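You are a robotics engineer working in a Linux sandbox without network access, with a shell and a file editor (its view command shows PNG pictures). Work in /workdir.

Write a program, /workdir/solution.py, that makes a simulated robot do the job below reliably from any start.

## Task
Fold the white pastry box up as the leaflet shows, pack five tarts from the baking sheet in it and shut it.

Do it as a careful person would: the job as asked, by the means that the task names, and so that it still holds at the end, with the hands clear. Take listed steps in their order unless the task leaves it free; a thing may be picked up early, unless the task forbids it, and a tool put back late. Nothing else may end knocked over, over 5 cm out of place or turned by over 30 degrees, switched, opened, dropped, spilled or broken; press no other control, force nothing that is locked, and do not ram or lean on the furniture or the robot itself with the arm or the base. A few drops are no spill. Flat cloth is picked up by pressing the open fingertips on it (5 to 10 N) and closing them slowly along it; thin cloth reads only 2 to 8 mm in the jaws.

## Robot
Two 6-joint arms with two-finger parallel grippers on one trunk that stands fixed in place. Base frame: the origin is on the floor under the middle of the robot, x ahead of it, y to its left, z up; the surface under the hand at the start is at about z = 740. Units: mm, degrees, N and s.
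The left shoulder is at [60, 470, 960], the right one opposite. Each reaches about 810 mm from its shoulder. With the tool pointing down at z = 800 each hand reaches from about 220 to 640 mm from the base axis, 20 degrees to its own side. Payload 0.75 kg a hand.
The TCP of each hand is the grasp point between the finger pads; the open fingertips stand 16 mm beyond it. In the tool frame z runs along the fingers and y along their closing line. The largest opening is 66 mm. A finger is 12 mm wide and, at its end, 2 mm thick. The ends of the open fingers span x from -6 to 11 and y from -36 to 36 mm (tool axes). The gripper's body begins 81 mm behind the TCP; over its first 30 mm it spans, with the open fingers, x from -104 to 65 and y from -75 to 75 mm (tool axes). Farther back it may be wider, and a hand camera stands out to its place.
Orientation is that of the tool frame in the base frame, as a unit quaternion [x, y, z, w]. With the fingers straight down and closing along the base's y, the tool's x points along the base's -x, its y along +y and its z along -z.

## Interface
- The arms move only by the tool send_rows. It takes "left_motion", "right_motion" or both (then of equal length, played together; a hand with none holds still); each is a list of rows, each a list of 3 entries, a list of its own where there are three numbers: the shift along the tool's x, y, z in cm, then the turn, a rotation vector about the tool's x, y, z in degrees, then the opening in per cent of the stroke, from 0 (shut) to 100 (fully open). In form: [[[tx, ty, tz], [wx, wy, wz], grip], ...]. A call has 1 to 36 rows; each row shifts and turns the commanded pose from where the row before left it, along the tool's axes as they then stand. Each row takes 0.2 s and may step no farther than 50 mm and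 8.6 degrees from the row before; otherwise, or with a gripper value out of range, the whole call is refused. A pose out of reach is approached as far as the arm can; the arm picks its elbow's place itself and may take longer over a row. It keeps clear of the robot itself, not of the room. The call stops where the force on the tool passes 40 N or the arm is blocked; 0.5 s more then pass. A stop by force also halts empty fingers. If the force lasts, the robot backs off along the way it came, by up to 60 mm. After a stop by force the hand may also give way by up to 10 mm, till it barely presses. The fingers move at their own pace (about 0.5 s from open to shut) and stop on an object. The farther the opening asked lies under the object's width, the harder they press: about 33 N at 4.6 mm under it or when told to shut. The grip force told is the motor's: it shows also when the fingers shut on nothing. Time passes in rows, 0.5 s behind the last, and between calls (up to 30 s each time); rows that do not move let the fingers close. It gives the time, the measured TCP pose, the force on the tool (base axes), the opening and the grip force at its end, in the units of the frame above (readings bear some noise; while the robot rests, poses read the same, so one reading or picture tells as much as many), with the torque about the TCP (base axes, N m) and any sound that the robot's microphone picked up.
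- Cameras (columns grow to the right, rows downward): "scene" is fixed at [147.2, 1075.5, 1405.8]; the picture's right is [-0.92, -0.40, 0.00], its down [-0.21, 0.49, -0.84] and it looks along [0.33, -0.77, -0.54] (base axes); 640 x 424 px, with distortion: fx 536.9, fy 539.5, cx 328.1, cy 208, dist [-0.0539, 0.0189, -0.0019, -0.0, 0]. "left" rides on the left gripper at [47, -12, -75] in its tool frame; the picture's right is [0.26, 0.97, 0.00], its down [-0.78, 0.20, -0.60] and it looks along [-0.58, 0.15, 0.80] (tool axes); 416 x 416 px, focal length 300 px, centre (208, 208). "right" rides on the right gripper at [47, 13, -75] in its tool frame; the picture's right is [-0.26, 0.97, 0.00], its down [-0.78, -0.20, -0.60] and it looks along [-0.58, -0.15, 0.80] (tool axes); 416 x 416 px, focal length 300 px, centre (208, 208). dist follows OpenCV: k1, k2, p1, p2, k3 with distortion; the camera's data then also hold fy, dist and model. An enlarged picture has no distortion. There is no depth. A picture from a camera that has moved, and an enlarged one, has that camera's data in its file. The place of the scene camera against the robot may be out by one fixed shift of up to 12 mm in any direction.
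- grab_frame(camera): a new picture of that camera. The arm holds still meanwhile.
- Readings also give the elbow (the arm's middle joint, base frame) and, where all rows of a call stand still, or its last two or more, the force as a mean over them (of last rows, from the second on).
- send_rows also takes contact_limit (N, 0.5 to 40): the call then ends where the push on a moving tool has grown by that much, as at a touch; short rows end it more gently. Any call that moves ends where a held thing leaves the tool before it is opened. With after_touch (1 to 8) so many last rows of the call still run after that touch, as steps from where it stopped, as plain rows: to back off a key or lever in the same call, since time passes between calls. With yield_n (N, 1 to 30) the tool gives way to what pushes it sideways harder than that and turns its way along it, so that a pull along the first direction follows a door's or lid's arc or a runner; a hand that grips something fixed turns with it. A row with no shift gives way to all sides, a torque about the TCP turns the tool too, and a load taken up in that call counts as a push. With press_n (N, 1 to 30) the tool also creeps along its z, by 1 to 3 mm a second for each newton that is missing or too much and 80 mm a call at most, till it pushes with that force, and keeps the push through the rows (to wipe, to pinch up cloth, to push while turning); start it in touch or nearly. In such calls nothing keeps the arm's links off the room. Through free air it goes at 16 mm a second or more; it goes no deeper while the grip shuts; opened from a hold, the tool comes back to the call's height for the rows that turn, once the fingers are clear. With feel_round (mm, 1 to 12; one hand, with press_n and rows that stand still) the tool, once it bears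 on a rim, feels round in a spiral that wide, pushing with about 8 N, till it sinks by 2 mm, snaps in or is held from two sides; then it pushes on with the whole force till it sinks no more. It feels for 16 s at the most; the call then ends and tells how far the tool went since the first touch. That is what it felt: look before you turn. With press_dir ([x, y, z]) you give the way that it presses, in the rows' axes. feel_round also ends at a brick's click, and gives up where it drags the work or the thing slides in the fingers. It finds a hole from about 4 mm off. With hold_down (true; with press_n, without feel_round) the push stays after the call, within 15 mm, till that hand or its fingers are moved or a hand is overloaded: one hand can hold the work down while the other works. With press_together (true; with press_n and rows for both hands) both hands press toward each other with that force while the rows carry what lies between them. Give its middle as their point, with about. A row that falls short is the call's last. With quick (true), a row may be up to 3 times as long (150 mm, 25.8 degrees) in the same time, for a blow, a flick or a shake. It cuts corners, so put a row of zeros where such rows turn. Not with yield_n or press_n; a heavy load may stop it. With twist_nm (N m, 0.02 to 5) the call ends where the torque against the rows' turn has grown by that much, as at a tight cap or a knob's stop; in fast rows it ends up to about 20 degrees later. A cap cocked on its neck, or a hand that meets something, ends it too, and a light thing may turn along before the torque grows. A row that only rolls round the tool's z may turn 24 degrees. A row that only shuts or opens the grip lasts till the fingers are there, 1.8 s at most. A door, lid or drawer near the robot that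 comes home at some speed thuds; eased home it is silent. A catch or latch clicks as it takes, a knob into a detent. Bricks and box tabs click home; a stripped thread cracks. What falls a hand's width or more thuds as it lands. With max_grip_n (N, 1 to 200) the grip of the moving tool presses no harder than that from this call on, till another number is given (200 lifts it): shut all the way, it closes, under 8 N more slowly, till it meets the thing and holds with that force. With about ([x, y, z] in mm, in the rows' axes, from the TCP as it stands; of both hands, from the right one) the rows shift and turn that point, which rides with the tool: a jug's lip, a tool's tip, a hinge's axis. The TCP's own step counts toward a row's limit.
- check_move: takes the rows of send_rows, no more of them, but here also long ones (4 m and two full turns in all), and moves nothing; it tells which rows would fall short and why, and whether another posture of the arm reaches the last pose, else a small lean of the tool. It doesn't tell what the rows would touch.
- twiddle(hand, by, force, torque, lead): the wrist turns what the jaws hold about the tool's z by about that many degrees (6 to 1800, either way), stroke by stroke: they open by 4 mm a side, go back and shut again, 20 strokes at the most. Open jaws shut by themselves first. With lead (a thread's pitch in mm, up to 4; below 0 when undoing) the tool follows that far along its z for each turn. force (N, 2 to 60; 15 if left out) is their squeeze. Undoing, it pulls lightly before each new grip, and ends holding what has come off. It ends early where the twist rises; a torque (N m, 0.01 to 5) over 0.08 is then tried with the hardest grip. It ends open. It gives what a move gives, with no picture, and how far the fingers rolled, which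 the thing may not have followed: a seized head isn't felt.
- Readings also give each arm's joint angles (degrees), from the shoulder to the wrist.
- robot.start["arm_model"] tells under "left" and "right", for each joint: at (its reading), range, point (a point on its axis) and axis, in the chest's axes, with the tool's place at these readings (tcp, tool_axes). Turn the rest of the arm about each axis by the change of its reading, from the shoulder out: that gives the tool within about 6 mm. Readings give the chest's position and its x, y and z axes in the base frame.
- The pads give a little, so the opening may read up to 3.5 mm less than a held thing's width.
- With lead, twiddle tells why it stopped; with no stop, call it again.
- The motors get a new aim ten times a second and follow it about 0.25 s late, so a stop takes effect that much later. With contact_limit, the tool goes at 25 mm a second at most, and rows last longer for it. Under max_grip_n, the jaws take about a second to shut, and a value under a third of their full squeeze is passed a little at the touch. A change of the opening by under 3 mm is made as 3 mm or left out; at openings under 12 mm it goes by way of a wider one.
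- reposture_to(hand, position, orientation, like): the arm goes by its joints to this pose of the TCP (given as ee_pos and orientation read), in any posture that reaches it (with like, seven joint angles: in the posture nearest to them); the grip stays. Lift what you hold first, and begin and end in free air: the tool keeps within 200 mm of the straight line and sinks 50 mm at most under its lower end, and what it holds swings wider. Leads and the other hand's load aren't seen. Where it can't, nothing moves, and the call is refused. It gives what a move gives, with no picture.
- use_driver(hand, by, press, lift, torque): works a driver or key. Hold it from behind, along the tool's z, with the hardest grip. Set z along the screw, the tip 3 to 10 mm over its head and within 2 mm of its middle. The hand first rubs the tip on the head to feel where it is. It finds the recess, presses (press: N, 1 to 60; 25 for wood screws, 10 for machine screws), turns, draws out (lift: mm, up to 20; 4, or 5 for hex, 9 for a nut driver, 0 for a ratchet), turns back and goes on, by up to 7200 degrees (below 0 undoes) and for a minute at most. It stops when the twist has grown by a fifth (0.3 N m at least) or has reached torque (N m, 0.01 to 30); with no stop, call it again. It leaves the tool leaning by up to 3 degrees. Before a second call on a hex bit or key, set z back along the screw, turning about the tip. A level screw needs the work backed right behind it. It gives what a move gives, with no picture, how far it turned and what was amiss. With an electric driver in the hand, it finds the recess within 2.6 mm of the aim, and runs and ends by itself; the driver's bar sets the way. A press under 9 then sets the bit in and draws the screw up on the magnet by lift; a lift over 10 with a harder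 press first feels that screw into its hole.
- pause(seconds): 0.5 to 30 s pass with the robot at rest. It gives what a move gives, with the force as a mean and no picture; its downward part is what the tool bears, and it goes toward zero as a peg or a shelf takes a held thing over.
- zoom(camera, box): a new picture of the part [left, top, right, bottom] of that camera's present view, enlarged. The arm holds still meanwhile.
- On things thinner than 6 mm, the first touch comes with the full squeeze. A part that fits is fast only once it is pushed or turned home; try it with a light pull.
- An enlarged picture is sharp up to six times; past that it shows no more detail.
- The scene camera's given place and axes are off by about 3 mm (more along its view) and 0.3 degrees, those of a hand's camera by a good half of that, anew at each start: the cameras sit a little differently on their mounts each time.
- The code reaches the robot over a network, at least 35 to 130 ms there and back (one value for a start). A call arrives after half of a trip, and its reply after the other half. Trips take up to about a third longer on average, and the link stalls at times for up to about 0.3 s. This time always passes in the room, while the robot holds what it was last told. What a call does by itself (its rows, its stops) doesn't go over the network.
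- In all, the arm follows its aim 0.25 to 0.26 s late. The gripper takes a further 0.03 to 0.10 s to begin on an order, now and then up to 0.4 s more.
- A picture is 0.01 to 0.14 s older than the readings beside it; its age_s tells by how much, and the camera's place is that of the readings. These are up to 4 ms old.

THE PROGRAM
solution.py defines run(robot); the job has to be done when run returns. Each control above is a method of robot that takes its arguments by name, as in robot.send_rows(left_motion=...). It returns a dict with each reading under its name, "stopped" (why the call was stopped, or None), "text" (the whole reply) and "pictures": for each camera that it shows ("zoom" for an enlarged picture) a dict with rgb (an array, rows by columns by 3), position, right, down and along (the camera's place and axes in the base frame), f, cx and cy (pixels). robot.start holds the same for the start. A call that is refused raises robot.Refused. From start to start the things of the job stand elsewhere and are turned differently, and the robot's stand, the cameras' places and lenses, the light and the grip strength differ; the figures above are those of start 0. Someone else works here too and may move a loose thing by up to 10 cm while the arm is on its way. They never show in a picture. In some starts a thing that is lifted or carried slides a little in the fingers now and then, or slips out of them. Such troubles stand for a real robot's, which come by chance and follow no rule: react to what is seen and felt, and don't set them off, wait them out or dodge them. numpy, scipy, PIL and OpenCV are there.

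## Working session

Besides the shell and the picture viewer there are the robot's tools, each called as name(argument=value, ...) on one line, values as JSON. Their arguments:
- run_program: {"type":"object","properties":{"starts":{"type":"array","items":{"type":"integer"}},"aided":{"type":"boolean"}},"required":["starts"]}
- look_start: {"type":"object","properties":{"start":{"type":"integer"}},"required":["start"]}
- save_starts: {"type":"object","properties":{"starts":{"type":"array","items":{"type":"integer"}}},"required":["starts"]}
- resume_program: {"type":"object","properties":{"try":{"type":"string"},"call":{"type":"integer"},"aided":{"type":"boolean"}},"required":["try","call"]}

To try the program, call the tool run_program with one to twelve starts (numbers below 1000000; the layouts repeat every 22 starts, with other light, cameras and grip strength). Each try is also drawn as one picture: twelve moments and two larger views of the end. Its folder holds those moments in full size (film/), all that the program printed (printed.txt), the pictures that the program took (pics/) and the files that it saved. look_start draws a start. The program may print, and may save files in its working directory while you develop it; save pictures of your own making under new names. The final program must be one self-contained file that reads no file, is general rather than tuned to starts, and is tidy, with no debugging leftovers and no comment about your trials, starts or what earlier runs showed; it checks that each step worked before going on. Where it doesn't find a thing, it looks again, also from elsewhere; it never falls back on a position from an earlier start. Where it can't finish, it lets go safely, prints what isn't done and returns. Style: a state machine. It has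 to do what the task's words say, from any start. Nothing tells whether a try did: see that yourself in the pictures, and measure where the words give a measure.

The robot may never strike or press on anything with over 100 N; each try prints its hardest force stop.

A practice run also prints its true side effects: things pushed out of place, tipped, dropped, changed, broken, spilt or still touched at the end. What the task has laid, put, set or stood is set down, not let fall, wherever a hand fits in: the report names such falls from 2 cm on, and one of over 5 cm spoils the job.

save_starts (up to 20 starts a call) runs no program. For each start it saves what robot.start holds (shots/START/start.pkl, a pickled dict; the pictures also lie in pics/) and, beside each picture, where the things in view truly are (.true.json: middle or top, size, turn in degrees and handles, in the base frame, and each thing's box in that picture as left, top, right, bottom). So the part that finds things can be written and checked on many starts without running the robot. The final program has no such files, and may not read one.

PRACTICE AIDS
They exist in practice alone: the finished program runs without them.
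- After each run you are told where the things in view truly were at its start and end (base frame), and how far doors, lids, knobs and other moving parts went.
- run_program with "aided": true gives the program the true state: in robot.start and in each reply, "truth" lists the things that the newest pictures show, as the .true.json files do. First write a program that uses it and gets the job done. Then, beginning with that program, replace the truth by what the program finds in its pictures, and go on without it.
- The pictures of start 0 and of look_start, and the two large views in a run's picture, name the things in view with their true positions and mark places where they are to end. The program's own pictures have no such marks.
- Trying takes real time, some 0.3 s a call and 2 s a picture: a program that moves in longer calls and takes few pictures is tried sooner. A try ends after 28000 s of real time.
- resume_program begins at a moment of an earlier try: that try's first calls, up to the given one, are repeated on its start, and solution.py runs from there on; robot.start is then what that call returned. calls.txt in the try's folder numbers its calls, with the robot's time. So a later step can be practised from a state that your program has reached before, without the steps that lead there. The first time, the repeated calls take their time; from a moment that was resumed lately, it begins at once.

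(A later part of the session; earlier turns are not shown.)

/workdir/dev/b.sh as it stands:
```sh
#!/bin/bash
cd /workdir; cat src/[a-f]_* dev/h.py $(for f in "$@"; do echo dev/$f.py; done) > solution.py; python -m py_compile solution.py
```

```bash
cd /workdir; cat src/d_hands.py
```

```text
# ---------------------------------------------------------------- what the hands can do

FINGER = (FULL_GAP + TIP_THICKNESS) / 2
OUTLOOKS = [{'left': tool(-24, 12, -24), 'right': tool(100, 20, 90)},
            {'left': tool(-70, 22, -70), 'right': tool(40, 25, 40)}]


def span(first, last, step):
    """Even steps of at most this size from the first value (left out) to the last."""
    return np.linspace(first, last, int(abs(last - first) / step) + 2)[1:]


def touch(frame, point, turn, push=(0, 0, 0), opening=None, offset=0.0):
    """A stop with the fingertips, or the one at this offset along the closing line, on a point of the frame."""
    tip = np.array([TIP_X, offset, TIP_Z])
    return Stop(frame @ pose(point - turn @ tip, turn), opening, frame[:3, :3] @ push, tip)


def reaching(hand, point, yaw=0, least=0):
    """The tool's turn that leans away from the shoulder just enough to reach a point near the table."""
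    way = point[:2] - (60, 470 * SIGN[hand])
    return tool(yaw, max(least, np.degrees(np.arcsin(np.clip((np.linalg.norm(way) - 550) / 216, 0, 1)))), bearing(way))


def crease_frame(box, name, along=0.0):
    """A frame on a crease of the floor: x runs along the crease, y outward and z up."""
    axis = AXES[INDEX[name]]
    return box @ from_axes(PIVOTS[INDEX[name]] + along * np.abs(axis), axis, np.cross((0, 0, 1), axis), (0, 0, 1))


def polar(angle, radial, tangential=0.0):
    """In a crease's frame: so far along a panel that stands at this angle, and so far toward its inner face."""
    return np.r_[0, radial * unit(angle) + tangential * unit(angle + 90)]


class Hands(Rig):
    """Moves of both hands at the box."""

    def __init__(self, robot):
        super().__init__(robot)
        self.holding, self.locked = None, False

    @property
    def box(self):
        return self.belief.box_pose()

    def way_out(self, hand, mm=90):
        """Ease off, draw the fingers out, go up to this height over the table, then away from the other hand."""
        place = self.bound_for(hand)
        clear = pose((0, 0, 6)) @ place
        height = max(0, TABLE + mm - clear[2, 3])
        drawn = clear @ pose((0, 0, -min(height, 60)))
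        up = pose((0, 0, clear[2, 3] + height - drawn[2, 3])) @ drawn
        return [place, clear, drawn, up, pose((0, SIGN[hand] * np.clip(130 - SIGN[hand] * up[1, 3], 0, 90), 0)) @ up]

    def rise(self):
        self.holding = None
        mm = 225 if self.belief.angle('back') > 25 else 125
        self.together({hand: self.way_out(hand, mm) for hand in HANDS})

    def focus(self):
        """The part of the box that matters at this stage of the folding."""
        if self.belief.angle('back') > 25:
            return (0, 0, 20) if self.belief.angle('lid') > 45 else (60, 0, 60)
        return (130, 0, 0) if self.belief.angle('inner') > 80 else (0, 0, 0)

    def inspect(self):
        """Stand back and look with all cameras, and from elsewhere too if something stays in doubt."""
        self.rise()
        target, shots = apply(self.box, self.focus()), []
        for turns in OUTLOOKS:
            self.travel({hand: self.viewpoint(hand, turns[hand], target, 330) for hand in HANDS}, FULL_GAP, max_grip_n=200)
            self.rejoin()
            shots += [self.view('left'), self.view('right'), self.close_up(target, 260)]
            found = self.belief.search(shots)
            if found and all(map(self.belief.sure, PANELS)):
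                return
        if not found:
            raise Trouble('the box is not in sight')

    def grasp(self, name, tip, way, flip=1, off=0.0, opening=None, **angles):
        """A stop with the fingers on both faces of a panel, pointing along it to a place given in the flat blank."""
        folded = np.array([angles.get(other, self.belief.angle(other)) for other in PANELS])
        z, y = np.r_[unit(way), 0], np.array([0, 0, flip])
        turn = np.array([np.cross(y, z), y, z]).T
        return touch(self.box @ panel_frames(folded)[INDEX[name]], np.r_[tip, 0] - off * z, turn, opening=opening)

    def hold(self, hand, spot, press, lean=33, yaw=0, toward=None):
        """Pin the floor to the table with the shut fingers."""
        def at(w, push=0):
            return touch(pose(apply(self.box, (*spot, 0))), (0, 0, w), tool(yaw, lean, toward or -75 * SIGN[hand]), (0, 0, -push))
        self.travel({hand: at(110).place}, 0, max_grip_n=200)
        self.move(hand, at(12))
        self.settle(hand)
        self.move(hand, at(3), at(3, press), mm=5)
        self.holding = hand

    def work(self, hand, stops, mm=5, **options):
        """Move one hand through these stops while the holding hand leans against its push."""
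        plans = {hand: self.plan(hand, stops, mm)}
        if self.holding:
            arm, place = self.arms[self.holding], self.bound_for(self.holding)
            plans[self.holding] = [(arm.goal, Stop(place, push=np.r_[-0.65 * wrench[:2], arm.wrench[2]]).wrench, 0)
                                   for _, wrench, _ in plans[hand]]
        self.play(plans, **options)

    def drag(self, spots, goal, press=9):
        """Press the fingertips on these spots of the card and slide the box to the goal pose."""
        def at(hand, frame, w, force=(0, 0, 0), beyond=np.zeros(3)):
            point = apply(frame, (*spots[hand], w)) + beyond
            return touch(np.eye(4), point, reaching(hand, point, least=18 * (len(spots) - 1)), force, 0)
        box, down = self.box, np.array([0, 0, -press])
        ways = {hand: apply(goal, (*spot, 0)) - apply(box, (*spot, 0)) for hand, spot in spots.items()}
        push = {hand: down + 0.3 * press * way / (np.linalg.norm(way) + 1) for hand, way in ways.items()}
        self.travel({hand: at(hand, box, 100).place for hand in spots}, 0, max_grip_n=200)
        self.together({hand: [at(hand, box, 14)] for hand in spots})
        self.together({hand: [at(hand, box, 2.5), at(hand, box, 2.5, down)] for hand in spots}, 5)
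        frames = [box] + between(box, goal, 10 if len(spots) == 1 else 5, 2)
        self.together({hand: [at(hand, frame, 2.5, push[hand]) for frame in frames] for hand in spots}, 15)
        beyond = dict.fromkeys(spots, np.zeros(3))
        for _ in range(3):
            lag = {hand: (apply(goal, (*spot, 0)) - apply(self.at(hand), TIP)) * (1, 1, 0) for hand, spot in spots.items()}
            self.probe(f'dragged {[l.round() for l in lag.values()]}')
            if max(map(np.linalg.norm, lag.values())) < 4:
                break
            beyond = {hand: np.clip(beyond[hand] + lag[hand], -25, 25) for hand in spots}
            self.together({hand: [at(hand, goal, 2.5, push[hand], beyond[hand])] for hand in spots}, 5)
        self.together({hand: [at(hand, goal, 2.5, down), at(hand, goal, 14)] for hand in spots}, 8)
        self.belief.expect_box(*goal[:2, 3], bearing(goal[:2, 0]), 8, 4 if len(spots) > 1 else 12)

    def aside(self, hand):
        self.travel({hand: pose((300, 270 * SIGN[hand], 970), tool(-30 * SIGN[hand]))})

    def slide_box(self, x, y):
        """Slide the box toward a place with its lid pointing ahead: from afar with one hand, else with both."""
        here, heading = self.box[:3, 3], bearing(self.box[:2, 0])
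        if np.hypot(here[0] - x, here[1] - y) > 70 or abs(heading) < 3:
            self.aside('right')
            self.drag({'left': (0, 0) if self.belief.angle('sideL') > 30 else (30, 0)}, pose((x, y, here[2]), rz(heading)))
        else:
            hand = 'left' if heading > 0 else 'right'
            self.drag({hand: (160, 60 * SIGN[hand]), OTHER[hand]: (-15, -35 * SIGN[hand])}, pose((x, y, here[2])))

    def poke(self, hand, frame, turn, finger, way):
        """Lift a panel by the friction of one open fingertip on its edge, along a way of places, forces, openings."""
        def at(point, force=(0, 0, 0), opening=FULL_GAP):
            return touch(frame, np.array(point, float), turn, force, opening, finger * opening / 2)
        length, push = way[0][0][1], way[0][1][1]
        if np.linalg.norm(self.bound_for(hand)[:3, 3] - at((0, length, 0)).place[:3, 3]) > 50:
            self.travel({hand: at((0, length + 5, 100)).place}, FULL_GAP, max_grip_n=200)
        self.move(hand, at((0, length + 5, 10)))
        self.settle(hand)
        self.move(hand, at((0, length + 5, -1)), at((0, length + 5, -1), (0, 0, -4)), mm=4)
        self.work(hand, [at((0, length, -1), (0, push, w)) for w in np.r_[-4:1.6:0.5]]
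                  + [at((0, length, w), (0, push, 1.5)) for w in range(3)])
        stops = [at(*step) for step in way[1:]]
        self.work(hand, stops, 9)
        self.probe('poked')

    def pin(self, hand, frame, inside):
        """Have the other hand pin the blank down so far inside a crease."""
        self.aside(hand)
        self.hold(OTHER[hand], apply(inv(self.box) @ frame, (0, -inside, 0))[:2], 16, 28)

    def lift_edge(self, hand, name, along, length, inside):
        """Break a crease by lifting its panel's edge. The panel springs back, but leaves room for a finger."""
        sign, frame = SIGN[hand], crease_frame(self.box, name, along)
        share = np.interp(self.belief.angle(name), (4, 16), (1, 0.7))
        way = [(polar(a, length, -1), (0, share * np.interp(a, (25, 60), (-14, -9)), np.interp(a, (0, 25, 50), (1.5, 2, 0))))
               for a in np.r_[0, 5:19:3, 22:58:5]]
        self.pin(hand, frame, inside)
        self.belief.expect_angle(name, 26, 14)
        self.poke(hand, frame, tool(90 - 90 * sign, 9, -90), sign,
                  way + [(polar(57, length + 6), (0, 0, 0)), (polar(47, length + 18), (0, 0, 0))])

    def push_over(self, hand, name, along, length, inside, last, forces, dwell):
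        """Get a fingertip behind a slightly raised panel, push it over to the last angle and keep it there a while."""
        sign, frame, radius, first = SIGN[hand], crease_frame(self.box, name, along), length - 11, 23

        def at(point, force=(0, 0, 0)):
            return touch(frame, np.array(point, float), tool(90 - 90 * sign, 50, -90), force, FULL_GAP, sign * FINGER)
        self.pin(hand, frame, inside)
        self.travel({hand: at((0, length + 35, 90)).place}, FULL_GAP)
        self.move(hand, at((0, length + 21, 30)), at((0, length + 15, 7)))
        self.settle(hand)
        self.work(hand, [at((0, length + 15, 5)), at((0, length - 5, 5))], 12)
        self.belief.expect_angle(name, 78, 22)
        over = [at(polar(a, radius, -4), polar(a, 0, np.interp(a, (first, 58, 130, last), forces))) for a in span(first, last, 7)]
        back = [at(polar(a, radius, -4)) for a in span(last - 8, 78, 10)]
        self.work(hand, over + over[-1:] * round(dwell / ROW_TIME) + back, 6)
        self.work(hand, [at(polar(78, radius, -4) + (0, 28, w)) for w in (12, 47)], 10)
        self.probe('over')

    def turn_ears(self, ears):
        """Pinch two ears at opposite corners; each hand turns its ear in while the other steadies the box."""
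        def at(hand, angle, back=0, opening=None):
            tip = (106 if 'B' in ears[hand] else -106, 126.5 * SIGN[hand])
            return self.grasp(ears[hand], tip, (12 * np.sign(tip[0]) - 90) * SIGN[hand], -np.sign(tip[0] * tip[1]), back, opening, **{ears[hand]: angle})
        angles = {hand: self.belief.angle(ears[hand]) for hand in HANDS}
        self.travel({hand: at(hand, angles[hand], 95).place for hand in HANDS}, 28)
        self.together({hand: [at(hand, angles[hand], 24)] for hand in HANDS})
        self.settle(*HANDS, mm=2.5)
        self.together({hand: [at(hand, angles[hand])] for hand in HANDS}, 10)
        self.grip(HANDS, 0)
        self.probe('pinched')
        for hand, back in zip(HANDS, (72, 94)):
            self.move(hand, *[at(hand, a) for a in span(angles[hand], 158, 7.8)], degrees=8)
            self.wait(5)
            self.probe(ears[hand])
            self.move(hand, *[at(hand, a) for a in span(158, back, 7.8)], degrees=8)
            self.belief.expect_angle(ears[hand], 70, 24)
        self.move('left', *[at('left', a) for a in span(72, 94, 7.8)], degrees=8)
        self.grip(HANDS, 24)
        self.together({hand: [at(hand, 94, 70)] for hand in HANDS}, 20)

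    def raise_front(self):
        def edge(a, below=0):
            bend = np.interp(a, (0, 12, 25, 45), (0, 9, 12, 6))
            return polar(a, 45) + polar(a + bend, 7) + polar(a + 1.9 * bend, 42.8, -1) - (0, 0, below)
        self.aside('left')
        self.hold('right', (14, -18), 12, 28, -90, 100)
        frame, turn = crease_frame(self.box, 'front', 15), tool(180, 9, -90)
        self.poke('left', frame, turn, -1, [(edge(a), (0, -9.5, 0)) for a in np.r_[0:23:1.5]]
                  + [(edge(a), (0, -a / 2.5, 0)) for a in (18, 14, 10)] + [((0, 100, 14), (0, 0, 0))])
        self.poke('left', frame, turn, -1,
                  [(edge(a, np.interp(a, (0, 3, 50, 85), (0, 5, 8, 16))),
                    (0, -np.interp(a, (25, 50), (6.5, 4)), np.interp(a, (25, 40), (1.5, 0))),
                    np.interp(a, (30, 70), (FULL_GAP, 24))) for a in np.r_[0, 4:28:2.5, 29:90:4]])
        self.wait(3)
        self.probe('up')
        self.work('left', [touch(frame, point, turn, (0, 0, 0), 24, -12) for point in (edge(70, 14), edge(50, 10), edge(45, 0) + (0, 10, 10))], 12)
        self.belief.expect_angle('front', 35, 20)

    def roll_front(self):
        """Push the inner wall over with one fingertip, then squeeze it against the other till its tabs click."""
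        frame, slant = crease_frame(self.box, 'front', 26), ry(10) @ tool(180)

        def at(front, top, inner, way=0, push=0, off=0):
            point = polar(front, 45) + polar(front + top, 7) + polar(front + top + inner, 32, -1.5 - off)
            lean = np.interp(front + top + inner, (50, 90, 135, 160, 180), (12, 30, 20, 10, 0))
            opening = 46 if front + top + inner < 205 else min(46, 10 - point[1])
            return touch(frame, point, rx(-lean) @ slant, polar(way, push), opening, opening / 2 + 1.2)
        start, self.heard = self.belief.angle('front'), ''
        self.aside('left')
        self.hold('right', (35, -10), 14, 26, -120, 105)
        first = at(start, 0, 0, off=20)
        for name in ('front', 'top', 'inner'):
            self.belief.expect_angle(name, 70, 20)
        self.travel({'left': pose((0, 0, 60)) @ first.place}, 46)
        self.move('left', first)
        self.work('left', [at(a, 0, 0, a + 90, 3.5, off=3) for a in span(start, 88, 5)], 12)
        self.work('left', [at(90, *step) for step in ((6, 5, 200, 3.5), (11, 9, 220, 6), (20, 13, 232, 8), (32, 13, 243, 8), (50, 13, 256, 6))], 3)
        self.holding, push = None, 5
        self.move('right', *self.way_out('right'))
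        for top, inner in ((70, 13), (90, 13), (98, 24), (98, 36), (98, 47)):
            push = np.clip(push + 0.6 * (apply(self.at('left'), TIP) - apply(self.bound_for('left'), TIP))[2], 0, 18)
            self.move('left', at(90, top, inner, 270, push), mm=3)
        self.grip(['left'], 0, 4)
        for _ in range(5):
            try:
                self.push_tabs_home(frame)
            except Trouble as trouble:
                print(f'While pushing the tabs home: {trouble}')
            if 'click' in self.heard:
                break
        self.grip(['left'], 26, 2, max_grip_n=200)
        if 'click' not in self.heard:
            self.move('left', *[at(90, *step, off=2) for step in ((98, 47), (98, 24), (70, 13), (32, 13))], mm=6)
            raise Trouble('the tabs did not click')
        for name, angle in (('front', 90), ('top', 86), ('inner', 94)):
            self.belief.expect_angle(name, angle, 2)
        self.locked = True
        self.move('left', touch(frame, np.array([0, -3.5, 70]), tool(180)), mm=15)

    def push_tabs_home(self, frame):
        """Pinch both front walls low down and slide the fingers down on them."""
        def at(w, push=0):
            return touch(frame, np.array([0, -7, w]), tool(180), (0, 0, -push))
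        self.grip(['left'], 26, 2, max_grip_n=200)
        self.move('left', at(8), mm=3)
        self.settle('left', mm=1)
        self.grip(['left'], 0, 6)
        self.grip(['left'], 0, 3, max_grip_n=12)
        self.move('left', at(6, 23.5))
        self.wait(1)
        self.move('left', at(8))

    def seat_front(self):
        def at(w, push=0):
            return touch(self.box, np.array([-69, 0, w]), tool(30), (0, 0, -push), 0)
        self.aside('left')
        self.travel({'right': at(110).place}, 0)
        self.move('right', at(56))
        self.settle('right')
        self.move('right', at(46), at(46, 20), mm=5)
        self.wait(3)
        self.probe('seated')
        self.move('right', at(46), at(110))

    def carry(self, x, y, heading):
        """Take the box by its right wall and slide it to this place."""
        box, goal, wall = self.box, pose((x, y, TABLE + HALF_CARD), rz(heading)), self.belief.angle('sideR')

        def at(frame, height, opening=None):
            point = np.array([0, -99 - height * unit(wall)[0], height])
            return touch(frame, point, tool(0, 90 - wall, 90), opening=opening)
        self.aside('left')
        self.travel({'right': at(box, 110).place}, 30, max_grip_n=200)
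        self.move('right', at(box, 55))
        self.settle('right')
        self.move('right', at(box, 27), mm=10)
        self.grip(['right'], 0, 2)
        self.move('right', *[at(frame, 27) for frame in between(box, goal, 14, 4)])
        self.settle('right')
        self.grip(['right'], 30)
        self.move('right', at(goal, 110))
        self.belief.expect_box(x, y, heading, 5, 3)

    def pinch_front(self):
        def at(w):
            return touch(self.box, np.array([-70.5, 35, w]), tool(-90))
        self.travel({'right': at(110).place}, 34, max_grip_n=200)
        self.move('right', at(56))
        self.settle('right')
        self.move('right', at(18), mm=10)
        self.grip(['right'], 0, 2)
        return at(18).place

    def raise_lid(self, reach, last):
        """Tip the tray to get a finger under the lid's end, then swing lid and back wall up about the floor's crease."""
        frame = crease_frame(self.box, 'back', -30)

        def at(point, force=(0, 0, 0)):
            return touch(frame, np.array(point, float), tool(0, 50, -90), force, FULL_GAP, FINGER)
        self.travel({'left': at((0, reach + 70, 90)).place}, FULL_GAP, max_grip_n=200)
        self.move('left', at((0, reach + 50, 9)))
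        grasp = self.pinch_front()
        self.move('right', self.tipped(7) @ grasp, degrees=2)
        self.probe('tipped')
        self.move('left', at((0, reach - 18, 9)), mm=15)
        self.move('right', Stop(grasp, push=(0, 0, -7)), degrees=2)
        self.holding = 'right'
        self.probe('scooped')
        self.work('left', [at(polar(a, reach - 18, -2), polar(a, 0, 1.5)) for a in span(3, last, 4)], 20)
        self.probe('raised')
        self.wait(5)
        self.work('left', [at(polar(a, reach - 18, -2)) for a in span(last, 40, 6)] + [at(polar(40, reach + 40))], 25)
        self.holding = None
        self.move('right', grasp)
        self.grip(['right'], 34)
        self.belief.expect_angle('back', 50, 10)
        self.belief.expect_angle('lid', 15, 12)

    def tipped(self, degrees):
        """The move that tips the tray forward over its front edge."""
        edge = self.box @ pose((-75.5, 0, -HALF_CARD))
        return edge @ pose(turn=ry(-degrees)) @ inv(edge)

    def fold_flap(self):
        """Pinch the flap in the air and turn it about its crease while the other hand holds the tray."""
        def at(back, lid, flap, off=0, opening=None):
            return self.grasp('flap', (266, 10), 194, -1, off, opening, back=back, lid=lid, flap=flap)
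        now = np.array([self.belief.angle(name) for name in ('back', 'lid', 'flap')])
        folded, rest = np.array([22, 10, 95]), np.array([42, 12, 45])
        self.travel({'left': at(*now, 70).place}, FULL_GAP, max_grip_n=200)
        grasp = self.pinch_front()
        self.move('right', Stop(grasp, push=(0, 0, -7)))
        self.move('left', at(*now), mm=15)
        self.grip(['left'], 0, 2)
        self.probe('pinched')
        for name, angle, spread in zip(('back', 'lid', 'flap'), rest, (10, 10, 24)):
            self.belief.expect_angle(name, angle, spread)
        self.move('left', *[at(*step) for step in np.r_[np.linspace(now, folded, 20), np.linspace(folded, rest, 12)]])
        self.grip(['left'], FULL_GAP)
        self.move('left', at(*rest, 60))
        self.move('right', grasp)
        self.grip(['right'], 34)

    def shut_lid(self):
        """Bring the lid down from behind, squeeze the flap in between both hands and press the lid home."""
        frame = crease_frame(self.box, 'back')

        def on_lid(back, lid, push=0, off=0):
            point = polar(back, 45.5) + polar(lid, 85, -1.5 - off)
            return touch(frame, point, tool(90, np.interp(lid, (55, 110, 150), (70, 66, 58)), -90), polar(lid + 90, push), 50)

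        def behind(y, z, push=0):
            return touch(frame, np.array([0, y, z]), tool(90, 40, -90), (0, -push, 0), 50)

        def in_front(y, z, opening=0):
            return touch(frame, np.array([0, y, z]), tool(0, 45, 90), opening=opening)

        def astride(lid, flap, push=0, above=0):
            point = polar(90, 45.5) + polar(lid, 137.5) + polar(lid + flap, 24, -1.5) + (0, 0, above)
            lean = lid - 90 - np.degrees(np.arccos((24 * unit(flap)[1] + 2) / 38))
            return touch(frame, point, tool(0, lean, 90), (0, push, -1.5 * (not above)), 38, -19)

        def flap_felt():
            left, right = (apply(inv(frame) @ self.at(hand), TIP - (0, y, 0)) for hand, y in zip(HANDS, (0, 19)))
            return np.degrees(np.arccos(np.clip((np.hypot(left[1] - right[1] - 5.3, right[2] - 45.5) - 141) / 24, -1, 1)))
        back, flap = self.belief.angle('back'), self.belief.angle('flap')
        lid = back + self.belief.angle('lid')
        first = on_lid(back, lid, off=18)
        ready = pose(70 * frame[:3, 1]) @ first.place
        self.travel({'left': pose((0, 0, 120)) @ ready, 'right': in_front(-170, 110).place}, 50, max_grip_n=200)
        self.together({'left': [ready, first], 'right': [in_front(-162, 36)]})
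        self.settle(*HANDS)
        self.move('right', in_front(-151, 36), mm=4)
        self.probe('behind')
        upright, self.holding = (lid, max(108, lid + 12)), 'right'
        self.work('left', [on_lid(np.interp(a, upright, (back, 88)), a, np.interp(a, upright, (0, 2.5))) for a in span(lid, 152, 4)], 10)
        self.probe('lowered')
        self.holding = None
        self.together({'left': [on_lid(88, 152, 2)], 'right': [in_front(-152, 36), in_front(-185, 40), in_front(-195, 115, 38)]}, 15)
        self.move('right', astride(157, flap, above=35))
        self.settle('right')
        self.probe('above')
        self.move('right', astride(157, flap + 4), mm=6)
        self.probe('astride')
        self.move('left', on_lid(88, 152, off=14), behind(30, 85), behind(22, 33), mm=15)
        self.settle('left')
        self.move('left', behind(4, 33), mm=5)
        self.probe('backed')
        way, push = span(flap + 4, 100, 5), 2.3
        for _ in range(4):
            self.together({'left': [behind(4, 33, push)], 'right': [astride(157, a, push) for a in way]}, 9)
            self.probe(f'flap {flap_felt():.0f} push {push:.1f}')
            if flap_felt() > 94:
                break
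            way, push = [100], push + 0.1 * (101 - flap_felt())
        self.move('right', astride(164, 100, push), astride(171, 100, push), mm=4)
        self.probe(f'in {flap_felt():.0f}')
        self.together({'left': [behind(4, 33), behind(14, 33)], 'right': [astride(171, 96), self.on_top(64)]}, 6)
        self.probe('eased')
        self.press_lid()

    def on_top(self, height, push=0):
        return touch(crease_frame(self.box, 'back'), np.array([0, -105, height]), tool(0, -14, 90), (0, 0, -push), 38, 19)

    def press_lid(self):
        self.move('right', self.on_top(64))
        self.move('right', self.on_top(51.5, 3.5), mm=3)
        self.probe('home')
        self.wait(4)
        self.move('right', self.on_top(51.5), self.on_top(70), mm=5)

    def push_box(self, mm):
        """Push the shut box back by its front wall with two fingertips."""
        box = self.box

        def at(u, w, push=0):
            return touch(box, np.array([u, 0, w]), tool(0, 42, 0), (push, 0, 0), FULL_GAP)
        self.aside('left')
        self.travel({'right': at(-100, 110).place}, FULL_GAP, max_grip_n=200)
        self.move('right', at(-95, 24))
        self.move('right', at(-80, 24), at(mm - 80, 24, 1), at(mm - 100, 26), mm=12)
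        self.belief.expect_box(*apply(box, (mm, 0, 0))[:2], bearing(box[:2, 0]), 10, 6)
```

```bash
cd /workdir; cat src/e_tarts.py dev/h.py; dev/b.sh; cat dev/s.py
```

```text
# ---------------------------------------------------------------- the tarts and their sheet

# in the order of packing: u, v and the tool's yaw in the box frame, so that the fingers clear walls and neighbours
SLOTS = np.array([(-24, -19, -19), (-23, 42, 35), (32, 57, -121), (18, -57, -91), (35, -2, 58)], float)
TART_GRIP, GENTLE = TABLE + 11.5, 3.5
NEAR_EDGE = -335


def finger_room(place, yaw, others, box):
    """How far the open fingers round a tart stay from other tarts and from the tray's walls."""
    def fingers(width, depth):
        return place + np.array([(x, y) for x in (-width, 0, width) for y in (-depth, depth)]) @ rz(yaw)[:2, :2].T
    room = min([np.linalg.norm(fingers(8, 39) - other, axis=1).min() - TART_RADIUS for other in others] + [15])
    u, v, _ = apply(inv(box), np.c_[fingers(16, 50), np.zeros(6)]).T
    return min(room, (np.maximum(np.abs(u) - 68, np.abs(v) - 97) * (-1 if in_tray(box, place) else 1)).min())


def in_tray(box, place, margin=0.0):
    u, v, _ = apply(inv(box), (*place, TABLE))
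    return -68 + margin < u < 74 - margin and abs(v) < 99 - margin


class Packer(Hands):
    """Moves of the right hand at the tarts and the baking sheet."""

    def __init__(self, robot):
        super().__init__(robot)
        self.sheet = self.taken_from = None
        self.sheet_moved = self.rim_missed = False

    def look_down(self, target, distance=300):
        """A picture from straight above a place on the table, with the camera's pose."""
        target = np.r_[target[:2], TABLE]
        way = target[:2] - (60, -470)
        turn = tool(bearing(way), np.interp(np.linalg.norm(way), (480, 720), (-14, 14)), bearing(way))
        self.travel({'right': self.viewpoint('right', turn, target, distance)}, FULL_GAP, max_grip_n=200)
        return self.view('right')

    def tarts_in(self, shot, middle):
        return find_tarts(shot[0], self.belief.camera_pose(*shot), middle)

    def pick(self, place, others, turn):
        """Grip a tart gently and lift it, after a last look from just above. Tells whether it is in the fingers."""
        yaw = max(np.r_[-30:151:10.0], key=lambda a: finger_room(place, a, others, self.box) - abs(a - turn) / 60)

        def at(z):
            return touch(np.eye(4), np.r_[place, z], reaching('right', place, yaw))
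        self.travel({'right': at(TABLE + 85).place}, FULL_GAP, max_grip_n=200)
        near = [tart for tart in self.tarts_in(self.view('right'), place) if np.linalg.norm(tart - place) < 15]
        if not near:
            return False
        place = near[0]
        self.move('right', at(TART_TOP + 8))
        self.settle('right')
        self.move('right', at(TART_GRIP), mm=7)
        self.settle('right')
        self.grip(['right'], 0, 2, max_grip_n=GENTLE)
        self.probe('gripped')
        self.taken_from = at(TART_GRIP).place
        self.move('right', at(TART_GRIP + 56), mm=14)
        return self.holds_tart()

    def holds_tart(self):
        return 36 < self.arms['right'].gap < 58

    def lower(self, place):
        """Carry the tart over the walls to this pose of the tool and set it down."""
        def at(height):
            return pose((0, 0, height)) @ place
        here = self.bound_for('right')
        self.move('right', pose((0, 0, place[2, 3] + 56 - here[2, 3])) @ here, at(56), mm=25)
        self.settle('right')
        self.move('right', at(22), mm=12)
        self.settle('right', mm=1)
        self.move('right', at(-2), mm=5)
        self.settle('right')
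        self.probe('down')
        self.taken_from = None
        self.grip(['right'], 62, 2)
        self.move('right', at(75), mm=15)

    def see_sheet(self):
        """Find the sheet from right over it, taking of its two like headings the nearer to the last. Gives its tarts."""
        for target in ([] if self.sheet is None else [self.sheet[:2, 3]]) + [(440, -130), (440, -300), (540, -80), (350, -80)]:
            for _ in range(3):
                shot = self.look_down(np.asarray(target, float), 330)
                sheet, share = find_sheet(shot[0], self.belief.camera_pose(*shot), target)
                if share > 0.4 and np.linalg.norm(sheet[:2, 3] - target) < 45:
                    turned = self.sheet is not None and sheet[:2, 0] @ self.sheet[:2, 0] < 0
                    self.sheet = sheet @ pose(turn=rz(180 * turned))
                    return self.tarts_in(shot, target)
                if share < 0.2:
                    break
                target = np.clip(sheet[:2, 3], (300, -400), (600, 20))
        raise Trouble('the baking sheet is not in sight')

    def slide_sheet(self, tarts, way):
        """Pinch the sheet's rim where no tart is near and slide it through these poses, unless it has been moved."""
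        sheet = self.sheet

        def merit(rim):
            room = min([np.linalg.norm(apply(sheet @ rim, (0, -16, 0))[:2] - tart) for tart in tarts] + [48])
            far = max(np.linalg.norm((frame @ rim)[:2, 3] - (60, -470)) for frame in [sheet] + way)
            beyond = max(0, NEAR_EDGE - (sheet @ rim)[1, 3])
            return 10 * room - 5 * beyond - 0.3 * far - 10 * max(0, far - 550) - 0.5 * abs(rim[:2, 3] @ rim[:2, 0])
        rim = max((pose(turn=rz(turn)) @ pose((along * SHEET[turn // 90 % 2], SHEET[1 - turn // 90 % 2] - 2, 0))
                   for turn in range(0, 360, 90) for along in (0, 0.32, -0.32)), key=merit)
        if (sheet @ rim)[1, 3] < NEAR_EDGE - 10 and len(way) > 1:
            return self.slide_sheet(tarts, way[:-1])
        yaws = [bearing((frame @ rim)[:2, 0]) for frame in (sheet, way[-1])]
        flip = min((0, 180), key=lambda flip: max(abs(wrapped(yaw + flip - 35)) for yaw in yaws))

        def at(frame, w, press=0):
            return touch(frame @ rim, np.array([0, 0, w]), tool(flip), (0, 0, -press))
        self.travel({'right': at(sheet, 110).place}, FULL_GAP, max_grip_n=200)
        shot = self.view('right')
        finger = apply(sheet @ rim, (0, -16, 0))[:2]
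        camera = self.belief.camera_pose(*shot)
        crowded = any(np.linalg.norm(tart - finger) < 36 for tart in self.tarts_in(shot, finger))
        self.rim_missed = not self.rim_missed and not rim_shows(shot[0], camera, sheet @ rim)
        if self.rim_missed or crowded:
            return
        self.move('right', Stop(at(sheet, 50).place, 22), at(sheet, 17))
        self.settle('right')
        self.move('right', at(sheet, 4.5), at(sheet, 4.5, 3), mm=4)
        self.grip(['right'], 0, 2)
        self.probe('rim')
        self.sheet, self.sheet_moved = way[-1], True
        self.move('right', *[at(frame, 4.5) for start, end in zip([sheet] + way, way) for frame in between(start, end, 14, 3.5)])
        self.probe('slid')
        self.grip(['right'], 20)
        self.move('right', at(way[-1], 80))

# ---- dev harness
import pickle, time, os, glob, traceback
np.set_printoptions(precision=1,suppress=True,linewidth=220)
def log(*a):
    with open('log.txt','a') as f: print(*a,file=f)
class Counted:
    def __init__(s,r): s.r=r; s.n=0; s.start=r.start; s.Refused=r.Refused; s.truth=[]; s.known={}; G[0]=s
    def __getattr__(s,k):
        def f(**kw):
            out=getattr(s.r,k)(**kw); s.n+=1
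            if out.get('pictures') and 'truth' in out:
                s.truth=out['truth']; s.known.update({t['name']:t for t in s.truth})
            snd=[l for l in out.get('text','').split('\n') if not l.startswith(('left_','right_','clock','chest','taken','stops so far')) and 'allow a turn' not in l]
            if snd and k not in('zoom','grab_frame'): log('   >>',s.n,str(snd)[:230])
            return out
        return f
TN={'sideL':'left side','sideR':'right side','earFL':'left front ear','earFR':'right front ear','earBL':'left back ear','earBR':'right back ear','front':'front wall','top':'wall top','inner':'inner wall','back':'back wall','lid':'lid','flap':'lid flap','wingL':'left lid wing','wingR':'right lid wing'}
def tang(g,n): return g.robot.known.get('white pastry box '+TN[n],{}).get('now',0)
def tbox(g):
    t=g.robot.known.get('white pastry box'); return f"[{t['centre'][0]:.0f},{t['centre'][1]:.0f},{t['yaw']+90:.0f}"+(f",tilt{t['tilt']}]" if t['tilt'] else ']') if t else '[?]'
def tstr(g,names=TN): return tbox(g)+' '+' '.join(f'{n}={tang(g,n):.0f}' for n in names if abs(tang(g,n))>1.5)
def bstr(g):
    b=g.belief
    return f"box{b.x[b.BOX][[0,1,5]].round()}{tbox(g)} "+' '.join(f'{n}={tang(g,n):.0f}'+(f'(seen {b.angle(n):.0f}{"" if b.sure(n) else "?"})' if abs(b.angle(n)-tang(g,n))>3 or not b.sure(n) else '') for n in TN if max(abs(b.angle(n)),abs(tang(g,n)))>2.5)
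_survey=Belief.survey; NPIC=[0]; G=[None]
def overlay(b,shots,h=480):
    ims=[]
    for v,q in shots:
        k=h/v.size[1]; im=cv2.resize((255*(v.rgb/255)**.8).astype(np.uint8),None,fx=k,fy=k,interpolation=cv2.INTER_AREA); _,p,t,o,c=v.edges(b._seen_box(v,q,b.x),b.angles)
        for px in v.pixels(p): cv2.circle(im,tuple(int(a) for a in (px+.5)*k),1,(255,0,0),-1)
        ims.append(im[:h])
    return np.hstack(ims)[...,::-1]
def survey(s,shots):
    NPIC[0]+=1
    if len(shots)>1: pickle.dump(dict(x=s.x.copy(),P=s.P.copy(),mounts=s.mounts,kin={h:k.__dict__ for h,k in s.arms.items()},known=G[0].known,shots=[(v.camera,dict(rgb=v.rgb,position=v.told[:3,3],right=v.told[:3,0],down=v.told[:3,1],along=v.told[:3,2],f=v.focal[0],fy=v.focal[1],cx=v.centre[0]+.5,cy=v.centre[1]+.5),q) for v,q in shots]),open(f'survey{NPIC[0]:03d}.pkl','wb'))
    n=_survey(s,shots); cv2.imwrite(f'fit{NPIC[0]:03d}.jpg',overlay(s,shots))
    log(f'   survey {NPIC[0]}: {n} of {len(shots)} fit')
    return n
Belief.survey=survey
def mark(g,name):
    b=g.belief; r=g.robot
    pickle.dump(dict(clock=g.reply['clock'],n=r.n,known=r.known,x=b.x,P=b.P,mounts=b.mounts,kin={h:k.__dict__ for h,k in b.arms.items()},arms={h:{k:v for k,v in a.__dict__.items() if k!='kinematics'} for h,a in g.arms.items()},extra={k:v for k,v in g.__dict__.items() if k not in('robot','belief','arms','reply','scene')}),open(f'mark_{name}.pkl','wb'))
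    log(f'MARK {name} call {r.n} t={g.reply["clock"]:.0f}',bstr(g))
def restore(robot,run,name,cls=None):
    d=pickle.load(open(glob.glob(f'/workdir/runs/{run}*/mark_{name}.pkl')[0],'rb')); cls=cls or Job
    g=cls.__new__(cls); g.robot=Counted(robot); g.robot.n=d['n']; g.robot.known=d.get('known',{}); g.reply=robot.start; g.heard=''; b=g.belief=Belief.__new__(Belief)
    b.x,b.P,b.mounts,b.arms=d['x'],d['P'],d['mounts'],{}; g.arms={}
    for h in HANDS:
        k=b.arms[h]=Kinematics.__new__(Kinematics); k.__dict__=d['kin'][h]; g.arms[h]=Arm(k); g.arms[h].__dict__.update(d['arms'][h])
    g.__dict__.update(d['extra']); g.scene=View('scene',g.robot.grab_frame(camera='scene')['pictures']['scene'])
    return g
def which(robot,runs,name):
    """the mark among these runs whose hands stand where this resumed try begins"""
    best=(1e9,None)
    for f in sum([glob.glob(f'/workdir/runs/{r}*/mark_{name}.pkl') for r in runs.split()],[]):
        d=pickle.load(open(f,'rb')); best=min(best,(sum(np.abs(np.degrees(d['arms'][h]['q'])-np.array(robot.start[h+'_joint angles'])[Kinematics.JOINTS]).sum() for h in HANDS),f.split('/')[-2]))
    log('from',best[1],name,round(best[0],1)); return best[1]
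def shot(g,tag,pt=(0,0,30),w=170):
    v=g.close_up(apply(g.box,pt),w)[0]
    im=(255*(v.rgb/255)**.7).astype(np.uint8); NPIC[0]+=1; cv2.putText(im,f'{NPIC[0]} {tag}',(5,20),0,.6,(255,255,0),2)
    cv2.imwrite(f'snap{NPIC[0]:03d}.jpg',im[...,::-1])
LAST={}; SHOT=[True]
def probe(g,tag,**k):
    if SHOT[0]: shot(g,tag,**k)
    g.robot.grab_frame(camera='scene')
    Bi=inv(g.box); o=[]
    for h in HANDS:
        a=g.arms[h]
        if g.at(h)[2,3]<860 or np.abs(a.wrench).max()>0: o.append(f"{h[0]}:lag{apply(Bi@g.bound_for(h),(2,0,16))-apply(Bi@g.at(h),(2,0,16))} F{np.array(g.reply[h+'_wrist_force']).round()} g{a.gap:.0f}")
    ch=[n for n in TN if abs(tang(g,n)-LAST.get(n,0))>2.5]; LAST.update({n:tang(g,n) for n in ch})
    log(f'  {NPIC[0]}',tag,tbox(g),*[f'{n}={tang(g,n):.0f}' for n in ch],*o)
Hands.probe=probe
def step(g,name,f,*a,look=(),**k):
    try: f(*a,**k)
    except Trouble as e: log('TROUBLE',e); g.probe('trouble')
    g.inspect(*look); mark(g,name)
def guarded(f):
    def run(robot):
        try: f(robot)
        except Exception: log(traceback.format_exc()[-700:])
    return run
def keep(g,hand,name):
    v,q=g.view(hand); pickle.dump(dict(pic=dict(rgb=v.rgb,position=v.told[:3,3],right=v.told[:3,0],down=v.told[:3,1],along=v.told[:3,2],f=v.focal[0],cx=208,cy=208),camera=g.belief.camera_pose(v,q),truth=g.robot.truth,gap=g.arms[hand].gap,hand=hand),open(f'keep_{name}.pkl','wb'))
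_read=Rig.read
def read(g,reply):
    _read(g,reply)
    with open('tele.pkl','ab') as f:
        for h,a in g.arms.items(): pickle.dump(dict(n=G[0].n,h=h,q=a.q,goal=a.goal,aim=a.kinematics.inverse(a.aim,a.q)[0],w=a.wrench,F=np.r_[reply[h+'_wrist_force'],reply[h+'_ft_torque']],J=a.kinematics.jacobian(a.q)[1],stopped=reply['stopped']),f)
Rig.read=read

_enter=Job.enter; STOP=[None]
class Halt(Exception): pass
def others(g):
    t=g.robot.known.get('baking sheet'); return f"sheet{t['centre'][:2]},{t['yaw']}" if t else ''
def enter(g,state):
    if state==STOP[0]: raise Halt()
    if G[0].n!=LAST.get('n'): mark(g,str(G[0].n))
    LAST['n']=G[0].n; log('STATE',state,G[0].n,others(g) if state in('clear','place','pack','put_back') else '')
    return _enter(g,state)
Job.enter=enter
import builtins
def print(*a,**k):
    if 'file' in k: builtins.print(*a,**k)
    else: log('PRINT',*a)
def ttarts(g):
    t=g.robot.known['white pastry box']; B=inv(pose(t['centre'],rz(t['yaw']+90)))
    return [(*apply(B,x['centre']).round().astype(int).tolist(),)+((x['tilt'],) if x.get('tilt') else ()) for x in g.robot.truth if x['name']=='tart' and np.linalg.norm(apply(B,x['centre']))<120]
_shut=Job.shut_lid
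def shut_lid(g): log('TARTS',LAST.get('tarts')); _shut(g)
Job.shut_lid=shut_lid
_ld=Packer.look_down
def look_down(g,*a):
    s=_ld(g,*a); NPIC[0]+=1; cv2.imwrite(f'snap{NPIC[0]:03d}.jpg',s[0].rgb[...,::-1])
    if 'white pastry box' in g.robot.known: LAST['tarts']=ttarts(g)
    log(f'  {NPIC[0]} look_down',np.round(a[0]),LAST.get('tarts') or ''); return s
Packer.look_down=look_down
@guarded
def run(robot):
    if robot.start['clock']<1: g=Job(Counted(robot))
    else:
        best=(1e9,)
        for f in sorted(glob.glob('/workdir/runs/*/mark_[0-9]*.pkl'))[-2500:]:
            d=pickle.load(open(f,'rb'))
            best=min(best,(abs(d.get('clock',0)-robot.start['clock'])*.01+sum(np.abs(np.degrees(d['arms'][h]['q'])-np.array(robot.start[h+'_joint angles'])[Kinematics.JOINTS]).sum() for h in HANDS),f))
        log('from',best); g=restore(robot,best[1].split('/')[-2],best[1].split('mark_')[1][:-4]); HOOK[0](g)
    try: g.run(); log('END',g.reply['clock'],bstr(g),others(g))
    except Halt: mark(g,str(G[0].n)); log('HALT')
HOOK=[lambda g:None]
import sys,glob,re
# s.py run : one line of states a try
for d in sorted(glob.glob(f'runs/{sys.argv[1]}*')):
    try: L=open(d+'/log.txt').read().split('\n')
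    except OSError: continue
    seq=[]
    for l in L:
        if l.startswith('STATE'):
            _,s,n=l.split()[:3]
            if seq and seq[-1][0]==s: seq[-1][1]+=1
            else: seq.append([s,1,n])
    usual=dict(calibrate=2,clear=2,place=3,sides=5,ears=3,front=3,roll=3,wings=6,back=3,flap=2,pack=6,shut=2,make_room=2,put_back=2)
    print(d[5:],' '.join(f'{s}x{k}@{n}' for s,k,n in seq if k>usual[s]),'| last',*(seq[-1] if seq else ''))
    for l in L:
        if l.startswith(('PRINT','TARTS')) or 'Error' in l: print('    ',l[:int(sys.argv[2]) if len(sys.argv)>2 else 150])
        if l.startswith('END'): print('    ',re.sub(r'(side|ear|front|top|inner)\w*=(8[3-9]|9[0-7])(\(seen \d+\??\))? ?','',l)[:200])
```

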